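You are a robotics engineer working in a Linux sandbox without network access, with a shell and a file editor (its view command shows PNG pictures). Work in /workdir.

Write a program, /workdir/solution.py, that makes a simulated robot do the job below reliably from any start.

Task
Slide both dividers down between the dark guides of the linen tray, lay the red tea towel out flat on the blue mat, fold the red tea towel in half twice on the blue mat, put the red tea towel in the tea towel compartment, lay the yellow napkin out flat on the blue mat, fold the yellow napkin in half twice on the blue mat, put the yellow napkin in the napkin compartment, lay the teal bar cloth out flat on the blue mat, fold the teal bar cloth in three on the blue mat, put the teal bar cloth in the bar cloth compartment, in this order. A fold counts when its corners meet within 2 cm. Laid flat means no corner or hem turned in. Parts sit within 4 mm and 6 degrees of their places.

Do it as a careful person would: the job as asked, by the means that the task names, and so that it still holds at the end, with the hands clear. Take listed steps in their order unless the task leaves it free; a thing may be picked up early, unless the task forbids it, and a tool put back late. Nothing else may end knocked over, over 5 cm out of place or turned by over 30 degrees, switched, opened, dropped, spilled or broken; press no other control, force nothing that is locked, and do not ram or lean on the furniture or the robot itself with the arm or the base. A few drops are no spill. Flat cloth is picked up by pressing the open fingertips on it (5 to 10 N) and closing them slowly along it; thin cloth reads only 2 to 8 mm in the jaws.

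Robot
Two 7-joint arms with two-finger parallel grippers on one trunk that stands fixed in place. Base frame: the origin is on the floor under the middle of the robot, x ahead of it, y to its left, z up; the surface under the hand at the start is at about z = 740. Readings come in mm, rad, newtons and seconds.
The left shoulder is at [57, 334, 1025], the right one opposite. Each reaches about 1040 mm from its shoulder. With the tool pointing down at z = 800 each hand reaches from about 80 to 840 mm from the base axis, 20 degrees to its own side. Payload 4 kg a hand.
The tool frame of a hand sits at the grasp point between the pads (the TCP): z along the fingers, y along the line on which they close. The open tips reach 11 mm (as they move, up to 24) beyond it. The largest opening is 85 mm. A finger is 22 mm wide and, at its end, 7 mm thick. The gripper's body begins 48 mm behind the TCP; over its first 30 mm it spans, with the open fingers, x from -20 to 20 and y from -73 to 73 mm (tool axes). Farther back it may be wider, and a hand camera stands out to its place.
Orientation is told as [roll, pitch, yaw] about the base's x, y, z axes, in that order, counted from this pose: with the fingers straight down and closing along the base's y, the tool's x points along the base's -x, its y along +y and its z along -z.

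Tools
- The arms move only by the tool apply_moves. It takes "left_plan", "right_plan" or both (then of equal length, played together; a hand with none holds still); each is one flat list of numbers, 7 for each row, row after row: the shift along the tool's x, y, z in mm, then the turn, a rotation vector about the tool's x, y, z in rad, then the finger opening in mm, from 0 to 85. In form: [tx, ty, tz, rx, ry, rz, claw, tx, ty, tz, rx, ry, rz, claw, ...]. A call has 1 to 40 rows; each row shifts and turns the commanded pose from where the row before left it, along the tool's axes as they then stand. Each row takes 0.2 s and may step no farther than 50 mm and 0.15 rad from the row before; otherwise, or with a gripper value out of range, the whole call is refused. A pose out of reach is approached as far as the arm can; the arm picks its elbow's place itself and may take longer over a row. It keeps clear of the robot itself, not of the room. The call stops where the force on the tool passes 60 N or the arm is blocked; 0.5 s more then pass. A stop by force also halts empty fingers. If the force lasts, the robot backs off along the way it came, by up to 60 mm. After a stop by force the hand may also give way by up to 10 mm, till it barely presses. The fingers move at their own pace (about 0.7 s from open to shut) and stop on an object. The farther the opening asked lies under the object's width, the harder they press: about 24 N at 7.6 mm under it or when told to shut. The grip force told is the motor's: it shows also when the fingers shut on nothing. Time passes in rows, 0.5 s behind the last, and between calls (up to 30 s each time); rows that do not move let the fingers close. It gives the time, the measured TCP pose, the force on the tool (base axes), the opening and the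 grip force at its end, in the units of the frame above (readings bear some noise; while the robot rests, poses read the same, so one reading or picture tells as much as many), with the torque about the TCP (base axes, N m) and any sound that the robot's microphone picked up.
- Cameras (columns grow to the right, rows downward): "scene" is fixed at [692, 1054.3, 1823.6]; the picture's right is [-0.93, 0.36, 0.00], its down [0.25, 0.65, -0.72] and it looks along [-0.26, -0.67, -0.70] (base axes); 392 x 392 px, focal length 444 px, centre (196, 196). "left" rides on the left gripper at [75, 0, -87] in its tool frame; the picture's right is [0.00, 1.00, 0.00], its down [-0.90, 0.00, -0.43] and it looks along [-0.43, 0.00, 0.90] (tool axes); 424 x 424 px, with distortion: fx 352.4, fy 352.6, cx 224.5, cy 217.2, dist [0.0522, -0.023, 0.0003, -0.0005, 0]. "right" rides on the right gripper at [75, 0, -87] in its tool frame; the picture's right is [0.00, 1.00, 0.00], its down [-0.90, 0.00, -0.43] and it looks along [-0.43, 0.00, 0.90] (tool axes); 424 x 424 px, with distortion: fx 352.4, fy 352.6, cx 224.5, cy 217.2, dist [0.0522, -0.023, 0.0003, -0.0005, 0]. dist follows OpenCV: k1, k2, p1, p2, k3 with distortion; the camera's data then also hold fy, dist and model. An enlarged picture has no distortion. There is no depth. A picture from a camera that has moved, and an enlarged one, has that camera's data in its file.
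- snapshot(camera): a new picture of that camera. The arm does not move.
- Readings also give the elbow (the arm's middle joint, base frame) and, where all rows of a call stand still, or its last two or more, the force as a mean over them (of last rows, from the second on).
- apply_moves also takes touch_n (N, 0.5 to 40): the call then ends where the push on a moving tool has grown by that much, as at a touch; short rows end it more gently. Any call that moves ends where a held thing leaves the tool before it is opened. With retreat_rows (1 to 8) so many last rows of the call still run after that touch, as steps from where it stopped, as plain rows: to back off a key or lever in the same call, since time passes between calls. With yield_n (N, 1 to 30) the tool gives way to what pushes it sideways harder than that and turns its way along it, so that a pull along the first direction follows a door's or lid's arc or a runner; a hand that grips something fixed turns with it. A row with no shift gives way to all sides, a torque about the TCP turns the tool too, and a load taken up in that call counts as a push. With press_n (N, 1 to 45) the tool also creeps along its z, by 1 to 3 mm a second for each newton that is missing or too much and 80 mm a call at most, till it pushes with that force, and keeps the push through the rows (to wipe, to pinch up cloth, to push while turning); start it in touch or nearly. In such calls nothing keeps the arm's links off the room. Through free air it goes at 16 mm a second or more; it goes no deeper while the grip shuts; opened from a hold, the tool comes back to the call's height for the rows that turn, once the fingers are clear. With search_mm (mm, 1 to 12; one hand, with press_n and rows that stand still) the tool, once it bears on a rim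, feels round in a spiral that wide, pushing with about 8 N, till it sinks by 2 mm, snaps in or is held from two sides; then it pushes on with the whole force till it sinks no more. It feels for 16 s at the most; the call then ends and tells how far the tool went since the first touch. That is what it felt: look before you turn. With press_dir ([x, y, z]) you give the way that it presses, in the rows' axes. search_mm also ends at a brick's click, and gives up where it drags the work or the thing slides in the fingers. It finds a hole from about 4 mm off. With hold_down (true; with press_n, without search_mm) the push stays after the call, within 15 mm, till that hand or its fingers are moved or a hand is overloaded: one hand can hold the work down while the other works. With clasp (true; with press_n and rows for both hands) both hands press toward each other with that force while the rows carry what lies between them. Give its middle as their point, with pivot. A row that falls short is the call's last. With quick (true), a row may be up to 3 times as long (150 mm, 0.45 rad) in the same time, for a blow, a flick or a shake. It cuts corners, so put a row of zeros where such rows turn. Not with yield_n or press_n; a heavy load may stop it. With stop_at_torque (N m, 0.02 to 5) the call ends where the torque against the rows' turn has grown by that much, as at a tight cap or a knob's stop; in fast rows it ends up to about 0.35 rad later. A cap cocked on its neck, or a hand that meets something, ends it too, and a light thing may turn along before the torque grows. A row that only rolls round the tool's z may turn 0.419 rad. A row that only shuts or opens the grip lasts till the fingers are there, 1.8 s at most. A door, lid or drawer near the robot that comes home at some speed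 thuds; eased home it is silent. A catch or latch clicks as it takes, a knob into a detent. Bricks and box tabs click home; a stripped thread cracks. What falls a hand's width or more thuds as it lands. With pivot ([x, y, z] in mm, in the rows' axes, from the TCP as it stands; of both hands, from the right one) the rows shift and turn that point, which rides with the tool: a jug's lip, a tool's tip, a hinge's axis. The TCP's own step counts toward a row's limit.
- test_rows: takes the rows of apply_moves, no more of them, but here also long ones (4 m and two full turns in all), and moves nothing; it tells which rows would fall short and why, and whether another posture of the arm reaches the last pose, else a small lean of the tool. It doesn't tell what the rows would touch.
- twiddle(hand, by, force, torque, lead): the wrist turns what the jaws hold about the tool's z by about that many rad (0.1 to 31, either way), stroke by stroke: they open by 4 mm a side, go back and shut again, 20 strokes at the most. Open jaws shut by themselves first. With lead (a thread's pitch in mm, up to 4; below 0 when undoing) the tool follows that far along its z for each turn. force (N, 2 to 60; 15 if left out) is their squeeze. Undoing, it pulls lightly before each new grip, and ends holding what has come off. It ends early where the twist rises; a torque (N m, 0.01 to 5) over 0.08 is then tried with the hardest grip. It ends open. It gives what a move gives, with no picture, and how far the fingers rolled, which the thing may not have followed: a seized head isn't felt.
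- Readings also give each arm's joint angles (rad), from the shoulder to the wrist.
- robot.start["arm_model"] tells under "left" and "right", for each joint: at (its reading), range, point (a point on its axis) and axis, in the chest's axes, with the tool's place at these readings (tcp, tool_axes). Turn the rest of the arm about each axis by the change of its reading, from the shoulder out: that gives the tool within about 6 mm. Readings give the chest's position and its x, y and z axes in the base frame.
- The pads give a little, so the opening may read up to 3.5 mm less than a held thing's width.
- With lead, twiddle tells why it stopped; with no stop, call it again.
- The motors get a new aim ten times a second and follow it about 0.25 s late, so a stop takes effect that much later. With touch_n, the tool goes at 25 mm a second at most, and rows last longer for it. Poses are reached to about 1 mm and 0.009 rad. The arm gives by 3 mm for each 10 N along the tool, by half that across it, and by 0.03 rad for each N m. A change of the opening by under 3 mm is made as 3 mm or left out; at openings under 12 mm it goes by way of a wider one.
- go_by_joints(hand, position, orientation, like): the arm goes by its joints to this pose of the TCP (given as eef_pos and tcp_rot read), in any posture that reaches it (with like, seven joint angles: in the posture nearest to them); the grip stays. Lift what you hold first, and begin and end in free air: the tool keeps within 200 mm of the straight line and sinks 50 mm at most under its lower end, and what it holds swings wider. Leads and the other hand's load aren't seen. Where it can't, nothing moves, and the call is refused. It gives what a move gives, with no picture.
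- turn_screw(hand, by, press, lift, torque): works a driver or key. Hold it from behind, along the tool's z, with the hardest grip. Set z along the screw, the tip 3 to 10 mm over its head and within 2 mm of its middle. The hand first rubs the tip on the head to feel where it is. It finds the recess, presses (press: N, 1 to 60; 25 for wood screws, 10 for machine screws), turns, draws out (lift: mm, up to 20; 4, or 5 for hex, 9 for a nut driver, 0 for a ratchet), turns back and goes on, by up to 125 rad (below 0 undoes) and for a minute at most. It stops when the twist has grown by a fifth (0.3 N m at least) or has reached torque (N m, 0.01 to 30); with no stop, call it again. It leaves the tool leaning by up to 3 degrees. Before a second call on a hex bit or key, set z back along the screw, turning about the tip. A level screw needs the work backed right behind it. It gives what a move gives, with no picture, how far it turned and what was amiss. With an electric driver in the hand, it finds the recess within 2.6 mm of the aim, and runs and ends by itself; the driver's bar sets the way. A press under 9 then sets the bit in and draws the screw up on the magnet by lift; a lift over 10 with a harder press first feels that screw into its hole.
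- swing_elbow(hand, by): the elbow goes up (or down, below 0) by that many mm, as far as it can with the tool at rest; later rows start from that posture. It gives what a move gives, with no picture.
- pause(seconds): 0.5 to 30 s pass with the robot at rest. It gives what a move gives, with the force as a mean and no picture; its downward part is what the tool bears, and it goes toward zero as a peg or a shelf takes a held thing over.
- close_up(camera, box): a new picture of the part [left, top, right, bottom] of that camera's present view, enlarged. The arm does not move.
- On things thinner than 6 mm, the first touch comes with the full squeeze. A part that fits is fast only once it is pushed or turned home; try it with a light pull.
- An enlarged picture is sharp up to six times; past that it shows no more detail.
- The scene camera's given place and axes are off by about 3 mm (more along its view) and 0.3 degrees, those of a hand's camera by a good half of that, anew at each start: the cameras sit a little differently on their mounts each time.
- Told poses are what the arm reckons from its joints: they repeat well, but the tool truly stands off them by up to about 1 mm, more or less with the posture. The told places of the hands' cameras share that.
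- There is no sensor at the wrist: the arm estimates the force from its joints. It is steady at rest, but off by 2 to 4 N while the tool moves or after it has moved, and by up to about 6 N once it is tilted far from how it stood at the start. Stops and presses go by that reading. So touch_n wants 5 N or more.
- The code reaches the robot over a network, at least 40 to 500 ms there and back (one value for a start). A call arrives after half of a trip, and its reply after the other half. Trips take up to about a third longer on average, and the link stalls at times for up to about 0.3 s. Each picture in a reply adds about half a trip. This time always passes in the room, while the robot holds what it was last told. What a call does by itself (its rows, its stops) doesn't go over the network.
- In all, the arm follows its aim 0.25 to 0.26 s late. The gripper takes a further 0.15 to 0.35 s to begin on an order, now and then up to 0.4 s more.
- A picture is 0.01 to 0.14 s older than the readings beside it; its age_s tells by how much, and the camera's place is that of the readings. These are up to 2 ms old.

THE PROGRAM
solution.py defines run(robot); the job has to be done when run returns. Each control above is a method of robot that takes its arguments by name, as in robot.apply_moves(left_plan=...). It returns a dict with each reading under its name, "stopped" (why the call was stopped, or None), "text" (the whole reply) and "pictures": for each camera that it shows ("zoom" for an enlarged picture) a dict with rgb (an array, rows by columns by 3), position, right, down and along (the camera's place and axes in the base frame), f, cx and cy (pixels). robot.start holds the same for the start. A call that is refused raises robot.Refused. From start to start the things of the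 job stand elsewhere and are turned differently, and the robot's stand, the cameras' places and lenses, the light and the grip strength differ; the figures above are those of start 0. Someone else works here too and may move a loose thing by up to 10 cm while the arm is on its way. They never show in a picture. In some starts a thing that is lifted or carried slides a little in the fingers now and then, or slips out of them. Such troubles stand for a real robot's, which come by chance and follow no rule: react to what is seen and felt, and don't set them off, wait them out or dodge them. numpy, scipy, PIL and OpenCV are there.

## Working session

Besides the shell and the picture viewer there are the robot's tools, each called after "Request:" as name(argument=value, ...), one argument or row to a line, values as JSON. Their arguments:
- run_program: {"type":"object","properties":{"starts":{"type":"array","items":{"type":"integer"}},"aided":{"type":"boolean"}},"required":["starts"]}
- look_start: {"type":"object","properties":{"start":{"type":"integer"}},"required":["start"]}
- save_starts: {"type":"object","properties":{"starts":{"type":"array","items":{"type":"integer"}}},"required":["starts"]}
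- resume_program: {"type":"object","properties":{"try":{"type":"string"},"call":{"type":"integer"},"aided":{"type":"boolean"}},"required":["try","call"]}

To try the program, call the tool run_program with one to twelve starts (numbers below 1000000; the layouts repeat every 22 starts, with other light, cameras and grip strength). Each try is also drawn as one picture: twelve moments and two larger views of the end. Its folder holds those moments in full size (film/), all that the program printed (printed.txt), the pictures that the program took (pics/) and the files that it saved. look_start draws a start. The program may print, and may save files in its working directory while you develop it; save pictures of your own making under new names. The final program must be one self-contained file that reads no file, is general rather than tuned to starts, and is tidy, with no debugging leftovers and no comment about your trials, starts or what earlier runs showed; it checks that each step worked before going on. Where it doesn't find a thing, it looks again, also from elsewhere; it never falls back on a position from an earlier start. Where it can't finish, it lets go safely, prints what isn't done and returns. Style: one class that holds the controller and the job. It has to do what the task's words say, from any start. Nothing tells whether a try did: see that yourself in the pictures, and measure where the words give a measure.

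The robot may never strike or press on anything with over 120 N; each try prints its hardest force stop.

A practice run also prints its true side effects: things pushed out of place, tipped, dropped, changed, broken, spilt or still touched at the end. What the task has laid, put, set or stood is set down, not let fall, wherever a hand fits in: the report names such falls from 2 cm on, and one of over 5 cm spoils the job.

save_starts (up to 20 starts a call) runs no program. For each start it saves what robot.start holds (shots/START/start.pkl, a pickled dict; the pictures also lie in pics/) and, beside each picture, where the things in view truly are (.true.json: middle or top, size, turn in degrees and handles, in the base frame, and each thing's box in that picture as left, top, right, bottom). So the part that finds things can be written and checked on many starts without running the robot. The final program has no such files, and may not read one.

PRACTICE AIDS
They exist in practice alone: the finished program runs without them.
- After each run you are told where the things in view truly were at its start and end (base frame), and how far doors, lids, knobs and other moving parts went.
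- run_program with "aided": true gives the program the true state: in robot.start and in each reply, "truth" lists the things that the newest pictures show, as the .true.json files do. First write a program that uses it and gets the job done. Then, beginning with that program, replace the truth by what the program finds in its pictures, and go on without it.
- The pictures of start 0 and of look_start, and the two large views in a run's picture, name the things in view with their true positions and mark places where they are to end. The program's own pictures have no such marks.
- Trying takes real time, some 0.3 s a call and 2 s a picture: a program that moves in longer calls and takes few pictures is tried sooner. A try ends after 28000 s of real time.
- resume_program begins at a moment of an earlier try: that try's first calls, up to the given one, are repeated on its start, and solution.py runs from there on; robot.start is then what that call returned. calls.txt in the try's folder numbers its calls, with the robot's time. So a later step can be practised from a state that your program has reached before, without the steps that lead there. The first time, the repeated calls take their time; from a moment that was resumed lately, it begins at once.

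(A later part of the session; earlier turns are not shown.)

```bash
cd /workdir; ls; wc -l dev/p*.py; cat dev/p1_head.py
```

```text
dev
pics
runs
shots
solution.py
start0
   459 dev/p1_head.py
   311 dev/p2_core.py
   337 dev/p3_tray.py
   434 dev/p4_cloth.py
   193 dev/p5_fold.py
   133 dev/p6_flow.py
    13 dev/peeks.py
    22 dev/puts.py
    26 dev/puts2.py
    12 dev/puts3.py
  1940 total
"""Fit the dividers into the linen tray, then spread, fold and put away three cloths.

Lengths are in mm and angles in rad, in the base frame.  A pose is the vector
[x, y, z, yaw, lean_x, lean_y]: the place of the shut fingertips, the turn about the vertical
(not wrapped, as the wrist cannot pass its stop) and the way in which the wrist leans over.
"""
import itertools

import cv2
import numpy as np
from scipy import ndimage, optimize
from scipy.spatial.transform import Rotation

HANDS = ("left", "right")
SIDE = {"left": 1, "right": -1}
OTHER = {"left": "right", "right": "left"}
SHOULDER = {"left": np.array([58., 334., 1025.]), "right": np.array([58., -334., 1025.])}
UPPER_ARM, FOREARM, HAND = 421.0, 314.0, 334.0
REACH = (270.0, 715.0)      # shoulder to wrist, with a margin
TIP = 24.5                  # shut fingertips beyond the TCP
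CAMERA = np.array([75., 0., -87. - TIP])    # from the fingertips, along the tool's axes
DOWN = np.diag([-1., 1., -1.])
AHEAD, LEFTWARD = np.eye(2)
OUTWARD = 1.5 * np.pi       # yaw (times SIDE) with the camera on the hand's own side
# Balls that cover a hand: x, y, z from the fingertips along the tool's axes, and the radius.
HAND_BALLS = np.array([[0, 24, -10, 14], [0, -24, -10, 14], [0, 36, -50, 20], [0, -36, -50, 20], [0, 40, -85, 28],
                       [0, -40, -85, 28], [0, 0, -120, 55], [62, 0, -130, 35], [40, 20, -190, 38], [40, -20, -190, 38],
                       [0, 0, -190, 52], [0, 0, -255, 50], [0, 0, -HAND, 55]], float)
# Places on the fingers, opened by 38 mm, that must pass a hanging corner freely.
JAWS = np.array([(x, way * y, z) for way in (1, -1) for x in (-11, 3) for y, z in ((19, 0), (26, 0), (19, -18), (19, -36), (36, -50))], float)
NEAR_TIP = np.array(list(itertools.product((-3, 0, 3), (-3, 0, 3), (3, 8))), float)
ARM_RADII = np.r_[HAND_BALLS[:, 3], [55.] * 4]

MAT_SIZE = np.array([360., 480.])
MAT_TINT = np.array([-0.27, 0.245])
TRAY = np.array([493., 296., 48.])
INSIDE = np.array([477., 280.])
DIVIDER = np.array([277., 6., 40.])
SLOTS = (60.5, -120.5)      # along the tray, from its middle
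# Height of the middle, pitch and roll of a divider that rests on the tray's floor, on a rim, or on the guides.
LIES = [(height + 20 * ends, 0.16 * way, roll) for height, roll in ((28, 0), (11, np.pi / 2))
        for ends, way in ((0, 0), (0.7, 1), (0.7, -1), (1, 1), (1, -1), (2, 0))]
INSET = 50.0                # from a folded cloth's open side to where its end is held
PATIENCE = 5600.0           # s from the start, after which no cloth is begun anew
CLOTHS = {
    "red": dict(name="red tea towel", size=(412., 273.), thickness=2., leaves=4, compartment=(63.5, 238.5)),
    "yellow": dict(name="yellow napkin", size=(275., 275.), thickness=2., leaves=4, compartment=(-117.5, 57.5)),
    "teal": dict(name="teal bar cloth", size=(247., 247.), thickness=5., leaves=3, compartment=(-238.5, -123.5)),
}


class Stuck(Exception):
    """A step could not be done."""


# ---------------------------------------------------------------------- geometry

def unit(v):
    v = np.asarray(v, float)
    return v / max(np.linalg.norm(v), 1e-9)


def cross(a, b):
    return a[..., 0] * b[..., 1] - a[..., 1] * b[..., 0]


def normal(v):
    return np.array([-v[1], v[0]])


def heading(angle):
    return np.array([np.cos(angle), np.sin(angle)])


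def bearing(v):
    return np.arctan2(v[1], v[0])


def wrapped(angle, period=2 * np.pi):
    return (angle + period / 2) % period - period / 2


def depth_in(polygon, point):
    """How far a point lies inside a polygon; below zero outside it."""
    return cv2.pointPolygonTest(polygon.astype(np.float32), tuple(map(float, point)), True)


def pose_at(xy, z, yaw, lean=(0., 0.)):
    return np.array([xy[0], xy[1], z, yaw, lean[0], lean[1]], float)


def spun(vectors, angle):
    """Vectors turned about the vertical."""
    return Rotation.from_rotvec([0, 0, angle]).apply(vectors)


def tilted(pose, angle):
    """A pose turned about the y axis through its fingertips, with its top forward."""
    turn = Rotation.from_rotvec([0, angle, 0]) * Rotation.from_rotvec([-pose[5], pose[4], 0])
    up, (_, _, z, w) = turn.apply([0, 0, 1]), turn.as_quat()
    return pose_at(pose, pose[2], pose[3] + 2 * np.arctan(z / w), unit(up[:2]) * np.arccos(min(up[2], 1)))


def at_height(pose, z):
    return pose_at(pose, z, pose[3], pose[4:])


def shifted(pose, by):
    return pose + np.r_[by, np.zeros(6 - len(by))]


def axes_of(pose):
    c, s = np.cos(pose[3]), np.sin(pose[3])
    return cv2.Rodrigues(np.array([-pose[5], pose[4], 0.]))[0] @ np.array([[-c, -s, 0], [-s, c, 0], [0, 0, -1.]])


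def wrist_of(hand, pose):
    """The wrist's place as seen from the shoulder."""
    return pose[:3] - HAND * axes_of(pose)[:, 2] - SHOULDER[hand]


def wrist_room(hand, pose):
    """How far the hand may still turn before the last joint meets its stop."""
    turn = SIDE[hand] * (pose[3] - bearing(wrist_of(hand, pose)))
    return min(turn, 2 * np.pi - turn)


def yaws_across(hand, xy, across):
    """The yaws at which a hand's fingers close along a direction, the one with most room first."""
    middle = bearing(np.asarray(xy) - SHOULDER[hand][:2]) + SIDE[hand] * np.pi
    best = middle + wrapped(bearing(across) - np.pi / 2 - middle, np.pi)
    return best, best - np.copysign(np.pi, best - middle)


def arm_of(hand, pose):
    """The middles of the balls that cover an arm, and by how many mm the pose overtaxes it."""
    axes = axes_of(pose)
    balls = pose[:3] + HAND_BALLS[:, :3] @ axes.T
    span = np.linalg.norm(balls[-1] - SHOULDER[hand])
    toward = (balls[-1] - SHOULDER[hand]) / span
    along = min((span ** 2 + UPPER_ARM ** 2 - FOREARM ** 2) / (2 * span), UPPER_ARM)
    elbow = SHOULDER[hand] + along * toward + np.sqrt(UPPER_ARM ** 2 - along ** 2) * unit([0, 0, 1] - toward[2] * toward)
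    bend = np.arccos(np.clip(unit(balls[-1] - elbow) @ axes[:, 2], -1, 1))
    forearm = balls[-1] + np.outer([0.25, 0.5, 0.75, 1], elbow - balls[-1])
    return np.vstack([balls, forearm]), [REACH[0] - span, span - REACH[1], 200 * (bend - 1.92)]


def gap_between(first, second):
    return (np.linalg.norm(first[:, None] - second, axis=2) - ARM_RADII[:, None] - ARM_RADII).min()


def faults(poses, gap=12.0):
    """By how many mm poses are out of reach, or bring the two arms too close together."""
    arms = [arm_of(hand, pose) for hand, pose in poses.items()]
    excess = [value for _, strains in arms for value in strains]
    if len(arms) == 2:
        excess.append(gap - gap_between(arms[0][0], arms[1][0]))
    return np.maximum(excess, 0)


def tip_rise(opening):
    """How far the fingertips draw back as they open."""
    return 57 * (1 - np.sqrt(1 - (opening / 114 - 0.1) ** 2))


def eased(poses, rocking=1.0):
    """The poses, leaning as little as frees them of faults, and the cost of it (inf if nothing does).

    `rocking` weighs a lean that lifts one fingertip above the other."""
    def leaning(x):
        return {hand: pose + np.r_[0, 0, 0, 0, a * heading(pose[3]) + b / rocking * normal(heading(pose[3]))]
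                for (hand, pose), (a, b) in zip(poses.items(), x.reshape(-1, 2))}

    x = np.zeros(2 * len(poses))
    if faults(poses).max() > 0:
        x = optimize.least_squares(lambda x: np.r_[x, faults(leaning(x)) / 2], x, max_nfev=25, xtol=1e-3, ftol=1e-3).x
    leant = leaning(x)
    room = min(wrist_room(hand, pose) for hand, pose in leant.items())
    if faults(leant).max() > 4 or room < 0.05 or np.abs(x).max() > (0.42 if rocking > 10 else 0.9):
        return leant, np.inf
    return leant, x @ x + max(0, 0.4 - room)


def eased_way(stations):
    """Ease each (poses, rocking) of a way; gives the poses and the summed cost."""
    way, total = [], 0.0
    for poses, rocking in stations:
        poses, cost = eased(poses, rocking)
        way.append(poses)
        total += cost * (4 if rocking > 10 else 1)
        if total == np.inf:
            break
    return way, total


def best_way(drafts, tries=4):
    """Of drafts (stations, price), the eased way that costs least, and its cost."""
    rough = [price + sum(faults(poses).sum() for poses, _ in stations[::2] + stations[-1:]) / 400 for stations, price in drafts]
    best = None, np.inf
    for index in np.argsort(rough):
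        stations, price = drafts[index]
        if tries and price < best[1] - 0.05 and min(wrist_room(h, p) for poses, _ in stations for h, p in poses.items()) > 0:
            way, cost = eased_way(stations)
            best = min(best, (way, cost + price), key=lambda option: option[1])
            tries -= 1
    return best


# ---------------------------------------------------------------------- pictures

def project(pic, points):
    """Pixels of points in the base frame."""
    d = np.asarray(points, float) - pic["position"]
    depth = np.maximum(d @ pic["along"], 1.0)
    x, y = d @ pic["right"] / depth, d @ pic["down"] / depth
    if "dist" in pic:
        k1, k2, p1, p2, k3 = pic["dist"]
        r2 = np.minimum(x * x + y * y, 1.5)
        gain = 1 + r2 * (k1 + r2 * (k2 + r2 * k3))
        x, y = x * gain + 2 * p1 * x * y + p2 * (r2 + 2 * x * x), y * gain + p1 * (r2 + 2 * y * y) + 2 * p2 * x * y
    return np.stack([pic["cx"] + pic["f"] * x, pic["cy"] + pic.get("fy", pic["f"]) * y], -1)


def sample(pic, xy, z):
    """Tint and brightness at a 2-D array of places on a level, and where these are in view."""
    pixels = project(pic, np.dstack([xy, np.broadcast_to(z, xy.shape[:2])])).astype(np.float32) - 0.5
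    seen = cv2.remap(pic["clear"], pixels, None, cv2.INTER_NEAREST) > 0
    return cv2.remap(pic["tint"], pixels, None, cv2.INTER_LINEAR), seen


def grid(middle, half, step=1.0):
    spans = [m + np.arange(-h, h, step) for m, h in zip(middle, np.broadcast_to(half, 2))]
    return np.dstack(np.meshgrid(*spans, indexing="ij"))


def logs_of(rgb):
    """Log red/green, log blue/green and log brightness."""
    level = np.log(cv2.GaussianBlur(rgb.astype(np.float32), (0, 0), 0.7) + 4)
    return np.dstack([level[..., [0, 2]] - level[..., 1:2], level[..., 1]])


def grey_of(rgb):
    """What a camera makes of the table's grey, judged by the table and the mat."""
    logs = logs_of(rgb)
    lit, grey = logs[logs[..., 2] > np.log(35), :2], np.array([0.07, -0.06])
    for spread in (0.13, 0.06, 0.04):
        near = np.concatenate([t[np.abs(t - grey).max(1) < spread] for t in (lit, lit - MAT_TINT)])
        if len(near) > 500:
            grey = np.median(near, 0)
    return grey


def tint_of(rgb, grey=None):
    return logs_of(rgb) - np.r_[grey_of(rgb) if grey is None else grey, 0].astype(np.float32)


def colour_masks(tint, colour):
    """Where a colour may be, and where it surely is."""
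    red, blue = tint[..., 0], tint[..., 1]
    if colour == "blue":
        near = np.abs(tint[..., :2] - MAT_TINT).max(-1)
        return near < 0.12, near < 0.05
    if colour == "bamboo":
        maybe = (blue < -0.22) & (red < -0.85 * blue) & (red > -0.33 * blue)
        return maybe, maybe & (blue > -0.7)
    if colour == "teal":
        return (red < -0.2) & (blue < 0.02 - 0.25 * red) & (blue > -0.2), (red < -0.45) & (np.abs(blue) < 0.15)
    if colour == "yellow":
        return (blue < -0.2) & (red > 0.02) & (red < -0.75 * blue), (blue < -0.8) & (red < -0.4 * blue) & (red > 0)
    maybe = (blue > -0.16 - 0.15 * red) & (blue < -0.045 + 0.35 * np.maximum(red - 0.03, 0)) & (red > -0.02)
    return maybe, (red > 0.6) & (blue > -0.25)


def unlike_bamboo(tint, colour):
    """Where a cloth may be that lies on bamboo or on the mat, with its pale parts and its sheen."""
    red, blue, light = np.moveaxis(tint, 2, 0)
    if colour == "red":
        return (blue > -0.17) & (red > -0.12) & ((light > np.median(light) - 0.4) | (red > 0.5))
    return (blue < -0.33) & (red < -0.44 * blue) if colour == "yellow" else red < -0.13


def distance_to(mask):
    return cv2.distanceTransform((~mask).astype(np.uint8), cv2.DIST_L2, 5)


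def main_part(mask, votes):
    """The joined part of a mask that holds most of the votes, with its holes filled."""
    labels, count = ndimage.label(mask)
    return ndimage.binary_fill_holes(labels == 1 + np.bincount(labels[votes], minlength=count + 2)[1:].argmax())


def patch_of(pic, colour, places, z):
    """The main patch of a colour on a grid of places (None without one), and the grid's seen part."""
    tint, seen = sample(pic, places, z)
    maybe, sure = colour_masks(tint, colour)
    step = np.linalg.norm(places[1, 0] - places[0, 0])
    kernel = np.ones((3, 3), np.uint8)
    sure &= seen
    maybe &= seen & (distance_to(sure) * step < 24)
    maybe = cv2.morphologyEx(cv2.morphologyEx(maybe.astype(np.uint8), cv2.MORPH_OPEN, kernel), cv2.MORPH_CLOSE, kernel)
    patch = main_part(maybe, sure)
    return (patch if (patch & sure).sum() * step ** 2 > 300 else None), seen


def outline_of(mask, places):
    """A patch's outline, anticlockwise, at steps of 1 mm."""
    contour = max(cv2.findContours(mask.astype(np.uint8), cv2.RETR_EXTERNAL, cv2.CHAIN_APPROX_NONE)[0], key=len)[:, 0]
    points = ndimage.gaussian_filter1d(places[contour[:, 1], contour[:, 0]], 1.0, axis=0, mode="wrap")
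    if cross(points, np.roll(points, -1, 0)).sum() < 0:
        points = points[::-1]
    points = np.vstack([points, points[:1]])
    run = np.r_[0, np.cumsum(np.linalg.norm(np.diff(points, axis=0), axis=1))]
    steps = np.arange(0, run[-1], 1.0)
    return np.c_[np.interp(steps, run, points[:, 0]), np.interp(steps, run, points[:, 1])]


def lifted(pic, xy, z, height):
    """The place at another height on the line of sight to a place."""
    eye = pic["position"]
    return eye[:2] + (xy - eye[:2]) * (eye[2] - height) / (eye[2] - z)


def quad_of(outline):
    """The four corners, anticlockwise, of the straight-sided figure that fits an outline, and the worst misfit."""
    quad = cv2.boxPoints(cv2.minAreaRect(outline.astype(np.float32))).astype(float)
    if cross(quad[1] - quad[0], quad[2] - quad[1]) < 0:
        quad = quad[::-1]
    for _ in range(2):
        sides = np.roll(quad, -1, 0) - quad
        off = np.array([cross(unit(side), outline - start) for start, side in zip(quad, sides)])
        lines = []
        for k in range(4):
            points = outline[np.abs(off).argmin(0) == k]
            if len(points) < 10:
                return quad, np.inf
            lines.append(cv2.fitLine(points.astype(np.float32), cv2.DIST_L1, 0, 0.01, 0.01).ravel().astype(float))
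        quad = np.array([a[2:] + a[:2] * cross(b[2:] - a[2:], b[:2]) / cross(a[:2], b[:2])
                         for a, b in zip(np.roll(lines, 1, 0), lines)])
    return quad, np.abs(off).min(0).max()


def excess_of(outline, size):
    """By how much the sides of the rectangle round an outline differ from a size."""
    return np.abs(np.sort(cv2.minAreaRect(outline.astype(np.float32))[1]) - np.sort(size)).max()


def disc(width):
    return cv2.getStructuringElement(cv2.MORPH_ELLIPSE, (width, width))


def grooves_in(tint):
    """The dark lines and gaps under the edges of leaves.  The red light hardly shows the towel's checks."""
    light = cv2.GaussianBlur(tint[..., 0] + tint[..., 2], (0, 0), 1.0)
    return np.any([cv2.morphologyEx(light, cv2.MORPH_BLACKHAT, disc(width)) > depth for width, depth in ((9, 0.06), (41, 0.38))], 0)


def leaf_corners(pic, colour, tip, axes, z):
    """The corners that show of a stack of leaves, along the `axes` that lead inward from its tip.

    The grooves under the edges part the cloth into cells.  A corner is the tip of a cell that is no sliver."""
    step = 0.3
    places = grid((22, 22), 42, step)
    tint, seen = sample(pic, tip + places @ axes, z)
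    patch = ndimage.binary_opening(seen & unlike_bamboo(tint, colour), disc(5))
    if not patch.any():
        return []
    patch &= main_part(ndimage.binary_dilation(patch, disc(13)), patch)
    cloth = cv2.fillConvexPoly(np.zeros(seen.shape, np.uint8), cv2.convexHull(cv2.findNonZero(patch.astype(np.uint8))), 1) > 0
    dark = grooves_in(tint) & cloth
    depth = step * distance_to(dark | ~cloth)
    cells, _ = ndimage.label(depth > 1.6)

    def foremost(part, turn=0.0):
        return places[part][np.argmin(places[part] @ heading(np.pi / 4 + turn))]

    corners = [foremost(cloth, turn) + 1 for turn in (-0.3, 0, 0.3)]
    for cell in np.unique(cells[depth > 4]):
        near = foremost(cells == cell)
        if np.linalg.norm(near - foremost((cells == cell) & (depth > 4))) < 6 and near.max() < 52:
            # A raised corner lies over the near end of the gap under it.
            way = near - 1.6 + np.arange(0, 9, step)[:, None] * unit(axes @ (pic["position"][:2] - tip))
            gap = ndimage.map_coordinates(dark, ((way[6:-1] - places[0, 0]) / step).T, order=0)
            corners.append(way[6 + np.argmin(np.r_[gap, False])])
    return corners


def meeting_point(eyes, sights):
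    """The place nearest to lines of sight, and by how much the worst of them misses it."""
    across = [np.eye(3) - np.outer(unit(sight), unit(sight)) for sight in sights]
    point = np.linalg.solve(np.sum(across, 0), np.sum([a @ eye for a, eye in zip(across, eyes)], 0))
    return point, max(np.linalg.norm(a @ (point - eye)) for a, eye in zip(across, eyes))


def hems_at(tip, eyes, sights):
    """The directions of a hanging corner's two hems that best fit its edges in the views, and the misfit."""
    turns = np.array(list(itertools.product(np.arange(0, np.pi, 0.08), np.arange(-0.7, 0.71, 0.14), np.arange(-0.7, 0.71, 0.1))))
    hems = Rotation.from_euler("ZXY", turns).as_matrix() @ np.array([[1, -1], [0, 0], [1, 1]]) / np.sqrt(2)
    misfit = 0.05 * (turns[:, 1:] ** 2).sum(1)
    for eye, sight in zip(eyes, sights):
        right = unit(np.cross(tip - eye, [0, 0, 1]))
        up = np.cross(right, unit(tip - eye))
        edges = np.array([unit(edge) - unit(sight[0]) for edge in sight[1:]])
        misfit += ((np.sort(np.arctan2(right @ hems, up @ hems)) - np.sort(np.arctan2(edges @ right, edges @ up))) ** 2).sum(1)
    return hems[misfit.argmin()].T, misfit.min()


# A box is the vector [x, y, z, yaw, pitch, roll].  A view is a camera's place, a level, and the
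# points on that level behind the outline of what the camera sees of bamboo.

def box_axes(box):
    return Rotation.from_euler("ZYX", box[3:]).as_matrix()


def box_corners(box, size):
    return box[:3] + np.array(list(itertools.product((-0.5, 0.5), repeat=3))) * size @ box_axes(box).T


def footprint(box, size):
    return cv2.convexHull(box_corners(box, size)[:, :2].astype(np.float32))[:, 0].astype(float)


def off_box(views, box, size):
    """How far each point of the views lies outside a box's outline."""
    corners, distances = box_corners(box, size), []
    for eye, z, points in views:
        shadow = eye[:2] + (corners[:, :2] - eye[:2]) * (eye[2] - z) / (eye[2] - corners[:, 2:])
        hull = shadow[cv2.convexHull(shadow.astype(np.float32), returnPoints=False)[:, 0]]
        out = -normal((np.roll(hull, -1, 0) - hull).T)
        out /= np.linalg.norm(out, axis=0)
        distances.append((points @ out - (hull * out.T).sum(1)).max(1))
    return np.concatenate(distances)


def fit_box(views, box, size, free, scales):
    """The box that fits the views best when its `free` entries may change, with ever less regard for strays."""
    box, units = box.copy(), np.array([1, 1, 1, 0.007, 0.007, 0.05])[free]

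    def misfit(x):
        trial = box.copy()
        trial[free] += x * units
        return np.r_[off_box(views, trial, size), 0.05 * x]

    for scale in scales:
        box[free] += units * optimize.least_squares(misfit, np.zeros(len(free)), loss="arctan", f_scale=scale, max_nfev=15, ftol=1e-4).x
    return box


def view_of(pic, mask, seen, places, z):
    contours = cv2.findContours(mask.astype(np.uint8), cv2.RETR_EXTERNAL, cv2.CHAIN_APPROX_NONE)[0]
    columns, rows = np.vstack([np.zeros((0, 1, 2), int), *contours])[::3, 0].T
    inside = ndimage.binary_erosion(seen, iterations=4)[rows, columns]
    return pic["position"], z, places[rows[inside], columns[inside]]


def without(views, dropped):
    parts = np.split(dropped, np.cumsum([len(points) for _, _, points in views])[:-1])
    return [(eye, z, points[~part]) for (eye, z, points), part in zip(views, parts)]
```

```bash
cd /workdir; cat dev/p2_core.py
```

```text
class LinenJob:
    def __init__(self, robot):
        self.robot = robot
        self.reading = robot.start
        self.grip = {hand: 85.0 for hand in HANDS}
        self.mount = {hand: np.zeros(6) for hand in HANDS}
        self.mat = np.array([440., 0.])
        self.mat_turn = 0.0
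        self.level = 742.0
        self.tray = self.tray_as_shown = None
        self.obstacles = []
        self.last_seen = None
        self.variant = {}
        self.random = np.random.default_rng(0)

    # ------------------------------------------------------------------ moving

    def pose(self, hand):
        axes = Rotation.from_euler("xyz", self.reading[hand + "_tcp_rot"]).as_matrix() @ DOWN
        up = -axes[:, 2]
        pose = pose_at(self.reading[hand + "_eef_pos"], 0, 0, unit(up[:2]) * np.arctan2(np.hypot(*up[:2]), up[2]))
        pose[:3] = self.reading[hand + "_eef_pos"] - TIP * up
        closing = DOWN @ axes_of(pose).T @ axes[:, 1]
        joints = self.reading[hand + "_joint angles"]
        by_joint = bearing(wrist_of(hand, pose)) + SIDE[hand] * (np.pi - joints[6] - np.pi * round(joints[4] / np.pi))
        pose[3] = by_joint + wrapped(bearing(closing) - np.pi / 2 - by_joint)
        return pose

    def poses(self, hands=HANDS):
        return {hand: self.pose(hand) for hand in hands}

    def force(self, hand):
        return np.array(self.reading.get(hand + "_mean force", self.reading[hand + "_force"]))

    def width(self, hand):
        return self.reading[hand + "_gripper_width"]

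    def play(self, path, grips=None, **options):
        """Play a list of poses for one or both hands, one row each.  True if it was played to its end."""
        lead = self.path_through(path[:1], 45)[:-1]
        if grips is not None:
            grips = np.pad(np.broadcast_to(grips, len(path)), (len(lead), 0), "edge")
        path = lead + path
        for first in range(0, len(path), 40):
            plans = {}
            for hand in path[0]:
                rows, last = [], self.pose(hand)
                for number, poses in enumerate(path[first:first + 40], first):
                    axes, then = axes_of(last), axes_of(poses[hand])
                    shift = poses[hand][:3] - TIP * then[:, 2] - last[:3] + TIP * axes[:, 2]
                    if grips is not None:
                        self.grip[hand] = grips[number]
                    rows += [*axes.T @ shift, *Rotation.from_matrix(axes.T @ then).as_rotvec(), self.grip[hand]]
                    last = poses[hand]
                plans[hand + "_plan"] = [float(value) for value in rows]
            self.reading = self.robot.apply_moves(**plans, **options)
            if self.reading["stopped"] or "out of reach" in self.reading["text"]:
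                return False
        return True

    def path_through(self, stations, step=44.0):
        """Evenly paced rows from where the hands are, straight from station to station."""
        path = [self.poses(stations[0])]
        for station in stations:
            last = path[-1]
            count = 1
            for hand, pose in station.items():
                change, twist = pose - last[hand], 1 + 0.17 * max(pose[4:] @ pose[4:], last[hand][4:] @ last[hand][4:])
                count = max(count, int(np.ceil(max(np.linalg.norm(change[:3]) / step, twist * np.linalg.norm(change[3:]) / 0.135))))
            path += [{hand: last[hand] + (station[hand] - last[hand]) * (k + 1) / count for hand in station} for k in range(count)]
        return path[1:]

    def move(self, *stations, grip=None, step=44.0, **options):
        return self.play(self.path_through(stations, step), grip, **options)

    def nudge(self, hands, by, **options):
        return self.move({hand: shifted(self.pose(hand), by) for hand in hands}, **options)

    def set_fingers(self, hands, *openings, **options):
        self.play([self.poses(hands)] * len(openings), openings, **options)

    def slide(self, hand, spot, across, by):
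        """Slide a flat thing along the table under a hand's open fingertips."""
        pose = eased({hand: pose_at(spot, self.level + 70, yaws_across(hand, spot, across)[0])}, 20)[0][hand]
        if not self.travel({hand: pose}, 60):
            return
        self.move({hand: at_height(pose, self.level + 30)})
        self.move({hand: at_height(pose, self.level + 3 - tip_rise(60))}, step=5, touch_n=8)
        self.set_fingers([hand], *[60] * 6, press_n=7)
        self.nudge([hand], by, step=12, press_n=7)
        self.nudge([hand], [0, 0, 60], step=30)

    def rest_pose(self, hand):
        return pose_at((400, SIDE[hand] * 400 + SIDE[hand] * max(0, SIDE[hand] * self.mat[1])), self.level + 300, SIDE[hand] * OUTWARD)

    def route(self, goals):
        """Rows to the goals, clear of the table's things and of each other; a hand with no goal makes way."""
        safe = self.level + 95
        now = self.poses()
        rest = {hand: self.rest_pose(hand) for hand in HANDS}
        raised = {hand: at_height(pose, max(pose[2], safe)) for hand, pose in now.items()}

        def parted(poses):
            apart = 30 * unit(poses["left"][:2] - poses["right"][:2]) + [0, 110]
            return {hand: shifted(pose, SIDE[hand] * apart) for hand, pose in poses.items()}

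        options = []
        for end in [dict(raised, **goals), dict(rest, **goals)] if len(goals) == 1 else [goals]:
            over = {hand: at_height(pose, max(pose[2], safe)) for hand, pose in end.items()}
            for detour in ([], [parted(raised)], [parted(over)], [parted(raised), parted(over)], [parted(raised), rest, parted(over)]):
                stations = [raised] + detour + [over, end]
                kept = [s for s, last in zip(stations, [now] + stations) if max(np.abs(s[h] - last[h]).max() for h in HANDS) > 0.01]
                path = self.path_through(kept or [now])
                excess = np.array([faults(poses, 45) for poses in path])
                risk = (excess[:, -1] ** 2).sum() / 150 + np.maximum(excess[:, :-1] - 15, 0).sum() / 30
                options.append((risk + len(path), path))
                if risk < 1:
                    break
        return min(options, key=lambda option: option[0])[1]

    def travel(self, goals, grip=None):
        """Take the hands to their goals, by way of their rest poses if need be.  True once they are there."""
        if grip is not None:
            self.grip.update(dict.fromkeys(goals, grip))
        for again in (False, True):
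            if again:
                self.nudge(HANDS, [0, 0, 20])
                for hand in HANDS:
                    self.move({hand: shifted(self.pose(hand), [0, SIDE[hand] * 120])})
                self.move({hand: self.rest_pose(hand) for hand in HANDS})
            path = self.route(goals)
            if not self.play(path) and not self.reading["stopped"]:
                self.move(path[-1])
            if all(np.linalg.norm(self.pose(hand)[:3] - goal[:3]) < 5 for hand, goal in goals.items()):
                return True
        return False

    def go_by_joints(self, hand, pose, like):
        axes = axes_of(pose)
        self.reading = self.robot.go_by_joints(hand=hand, position=(pose[:3] - TIP * axes[:, 2]).tolist(),
                                               orientation=Rotation.from_matrix(axes @ DOWN).as_euler("xyz").tolist(), like=list(like))

    def take_posture(self, hand):
        """Bring an arm to its own side, elbow up, with the wrist well clear of its stops."""
        self.go_by_joints(hand, self.rest_pose(hand), [-0.2, 0.2, 0., 1.55, 0., 1.4, -1.57])

    def unwind(self):
        """Put right an arm that has wound itself round, by way of a pose with shoulder and wrist straight."""
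        for hand in HANDS:
            if np.abs(self.reading[hand + "_joint angles"][0:5:2]).max() > 1.6:
                self.travel({hand: self.rest_pose(hand) for hand in HANDS}, 85)
                tips = SHOULDER[hand] + [(FOREARM + HAND) * np.sin(2.2), 0, UPPER_ARM + (FOREARM + HAND) * np.cos(2.2)]
                straight = pose_at(tips, tips[2], SIDE[hand] * OUTWARD, (2.2 - np.pi, 0))
                self.move({hand: straight})
                self.go_by_joints(hand, straight, [0., 0., 0., 2.2, 0., 0., -1.57])
                self.take_posture(hand)

    # ------------------------------------------------------------------ seeing

    def develop(self, pic, camera):
        """A picture with its tints, its part that no finger hides, and its camera's true place."""
        pic = dict(pic, camera=camera, tint=tint_of(pic["rgb"]), clear=np.ones(pic["rgb"].shape[:2], np.uint8))
        pic["clear"][[0, -1]] = pic["clear"][:, [0, -1]] = 0
        if camera in HANDS:
            pose = self.pose(camera)
            for way in (1, -1):
                pad = self.width(camera) / 2 - 2
                finger = [(x, way * y, z) for x in (-14, 14) for y, z in ((pad, 0), (pad + 16, 0), (pad, -45), (pad + 45, -50))]
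                pixels = project(pic, pose[:3] + np.array(finger) @ axes_of(pose).T)
                cv2.fillConvexPoly(pic["clear"], cv2.convexHull(np.round(pixels).astype(np.int32)), 0)
            pic = self.remounted(pic, self.mount[camera])
        return pic

    @staticmethod
    def remounted(pic, error):
        axes = np.array([pic["right"], pic["down"], pic["along"]]).T
        right, down, along = (axes @ Rotation.from_rotvec(error[3:] / 1000).as_matrix()).T
        return dict(pic, position=pic["position"] + axes @ error[:3], right=right, down=down, along=along)

    def picture(self, camera):
        return self.develop(self.robot.snapshot(camera=camera)["pictures"][camera], camera)

    def view_poses(self, hands, middle, apart=130.0, height=330.0):
        """Poses high over a place, from which each camera looks in from its hand's own side."""
        return eased({hand: pose_at(middle + [0, SIDE[hand] * apart], self.level + height, SIDE[hand] * OUTWARD) for hand in hands})[0]

    def mat_rim(self, pic, reach):
        """Points of the mat's rim in a picture, as lines of sight in the camera's axes, and their sides."""
        sights, sides = [], []
        across = np.arange(-reach, reach + 0.1, 0.25)
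        for side in range(4):
            out = heading(self.mat_turn + side * np.pi / 2)
            depth, length = MAT_SIZE[side % 2] / 2, MAT_SIZE[1 - side % 2] / 2
            feet = self.mat + depth * out + np.arange(10 - length, length - 9, 8)[:, None] * normal(out)
            tint, seen = sample(pic, feet[:, None] + across[:, None] * out, self.level)
            blue = tint[..., :2] @ MAT_TINT / (MAT_TINT @ MAT_TINT)
            odd = np.abs(cross(tint[..., :2], unit(MAT_TINT))).max(1)
            inner, outer = blue[:, :8].mean(1), blue[:, -8:].mean(1)
            good = seen.all(1) & (np.abs(inner - 1) < 0.2) & (np.abs(outer) < 0.2) & (odd < 0.08)
            share = (blue > (inner * 0.55 + outer * 0.45)[:, None]).mean(1)
            rim = feet[good] + (2 * share[good, None] - 1) * reach * out
            rays = np.c_[rim, np.full(len(rim), self.level)] - pic["position"]
            sights.append(rays @ np.array([pic["right"], pic["down"], pic["along"]]).T)
            sides += [side] * len(rim)
        return np.vstack(sights), np.array(sides, int)

    def fit_mat(self, pics):
        """Fit the mat's place, and how each hand's camera sits on its mount, to the mat's rim."""
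        for reach in (14, 5):
            rims = [self.mat_rim(self.remounted(pic, self.mount[pic["camera"]]), reach) for pic in pics]

            def misfit(x):
                errors = [x[3:4] / 3, x[4:] / np.tile([0.5] * 3 + [0.8] * 3, 2)]
                for pic, (sights, sides) in zip(pics, rims):
                    cam = self.remounted(pic, x[4:].reshape(2, 6)[HANDS.index(pic["camera"])])
                    rays = sights @ np.array([cam["right"], cam["down"], cam["along"]])
                    out = heading(x[2] / 1000 + sides * np.pi / 2).T
                    from_outside = out @ (cam["position"][:2] - x[:2]) > MAT_SIZE[sides % 2] / 2
                    drop = self.level - 2 * from_outside - cam["position"][2]
                    points = cam["position"][:2] + rays[:, :2] * (drop / rays[:, 2])[:, None]
                    blur = x[3] * drop / 400
                    errors.append((((points - x[:2]) * out).sum(1) - MAT_SIZE[sides % 2] / 2 - blur) / 1.5)
                return np.concatenate(errors)

            if len(set(np.concatenate([sides for _, sides in rims]))) < 3:
                return False
            guess = np.r_[self.mat, self.mat_turn * 1000, 0, self.mount["left"], self.mount["right"]]
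            x = optimize.least_squares(misfit, guess, loss="soft_l1").x
            self.mat, self.mat_turn = x[:2], x[2] / 1000
            self.mount = dict(zip(HANDS, x[4:].reshape(2, 6)))
        return True

    def feel_level(self):
        """Learn the mat's height by setting both hands' fingertips on it."""
        poses = {hand: pose_at(self.mat + [0, SIDE[hand] * 90], self.level + 25, SIDE[hand] * OUTWARD) for hand in HANDS}
        self.travel(poses, 20)
        self.set_fingers(HANDS, *[20] * 14, press_n=8)
        pressed = [self.pose(hand)[2] for hand in HANDS if self.force(hand)[2] > 5]
        if pressed:
            self.level = min(pressed) + 0.5

    def find_mat(self):
        """Find the mat, and use its rim to learn how the hands' cameras really sit."""
        places = grid((500, 0), (400, 800), 2.0)
        pics = [self.picture(camera) for camera in ("scene",) + HANDS]
        for _ in range(4):
            patches = [patch_of(pic, "blue", places, self.level)[0] for pic in pics]
            blue = np.any([np.zeros(places.shape[:2], bool)] + [p for p in patches if p is not None], 0)
            if blue.any():
                middle, size, turn = cv2.minAreaRect(places[blue].astype(np.float32))
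                self.mat, self.mat_turn = np.array(middle), wrapped(np.radians(turn), np.pi / 2)
                if np.abs(np.sort(size) - MAT_SIZE).max() < 25:
                    break
            self.travel(self.view_poses(HANDS, self.mat))
            pics = [self.picture(hand) for hand in HANDS]
        else:
            raise Stuck("the blue mat is not to be seen")
        self.feel_level()
        pics = []
        for x, y, height, yaw in ((130, 215, 105, 1.5), (40, 130, 285, 1.0), (-110, 225, 105, 0.5), (-40, 170, 285, 1.5)):
            poses = {hand: pose_at(self.mat + [x, SIDE[hand] * y], self.level + height, SIDE[hand] * yaw * np.pi) for hand in HANDS}
            self.travel(eased(poses)[0], 85)
            pics += [self.picture(hand) for hand in HANDS]
        if not self.fit_mat(pics):
            raise Stuck("the rim of the blue mat is not to be seen")

    def on_mat(self, points, margin=0.0):
        along = heading(self.mat_turn)
        return (np.abs((points - self.mat) @ np.c_[along, normal(along)]) < MAT_SIZE / 2 + margin).all(-1)

    def shape_in(self, pics, colour, middle):
        """A cloth's outline where all the pictures agree on it, or None."""
        places = grid(middle, 300)
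        views = [(pic, *patch_of(pic, colour, places, self.level + 2)) for pic in pics]
        views = [view for view in views if view[1] is not None]
        if not views:
            return None
        seen = np.any([seen for _, _, seen in views], 0)
        mask = seen & np.all([patch | ~ndimage.binary_erosion(seen, iterations=3) for _, patch, seen in views], 0)
        mask &= np.any([patch for _, patch, _ in views], 0)
        if mask.sum() < 1000:
            return None
        mask = main_part(mask, mask)
        seen[[0, -1]] = seen[:, [0, -1]] = False
        return dict(outline=outline_of(mask, places), area=mask.sum(), middle=places[mask].mean(0),
                    whole=not (mask & ndimage.binary_dilation(~seen, iterations=4)).any())

    def sightings(self, spotted):
        """Rough places of a thing: by the scene camera, then by looking the table over."""
        places = grid((560, self.mat[1]), (360, 680), 3.0)
        for spot in [None] + list(itertools.product((620, 380), (-60, 330, -400, 120, 560))):
            camera = "scene" if spot is None else HANDS[int(self.mat[1] + spot[1] < 0)]
            if spot is not None:
                self.travel(self.view_poses([camera], np.array([spot[0], self.mat[1] + spot[1]]), 40), 85)
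            mask = spotted(self.picture(camera), places)
            if mask is not None:
                yield places[mask].mean(0)

    def look_at_mat(self, colour):
        """The shape of a cloth that lies on the mat, from both hands' cameras; None if it is not there."""
        middle = self.mat
        for _ in range(2):
            self.travel(self.view_poses(HANDS, middle), 85)
            shape = self.shape_in([self.picture(hand) for hand in HANDS], colour, middle)
            if shape is None or not self.on_mat(shape["middle"]):
                return None
            if shape["whole"]:
                break
            middle = shape["middle"]
        return shape
```

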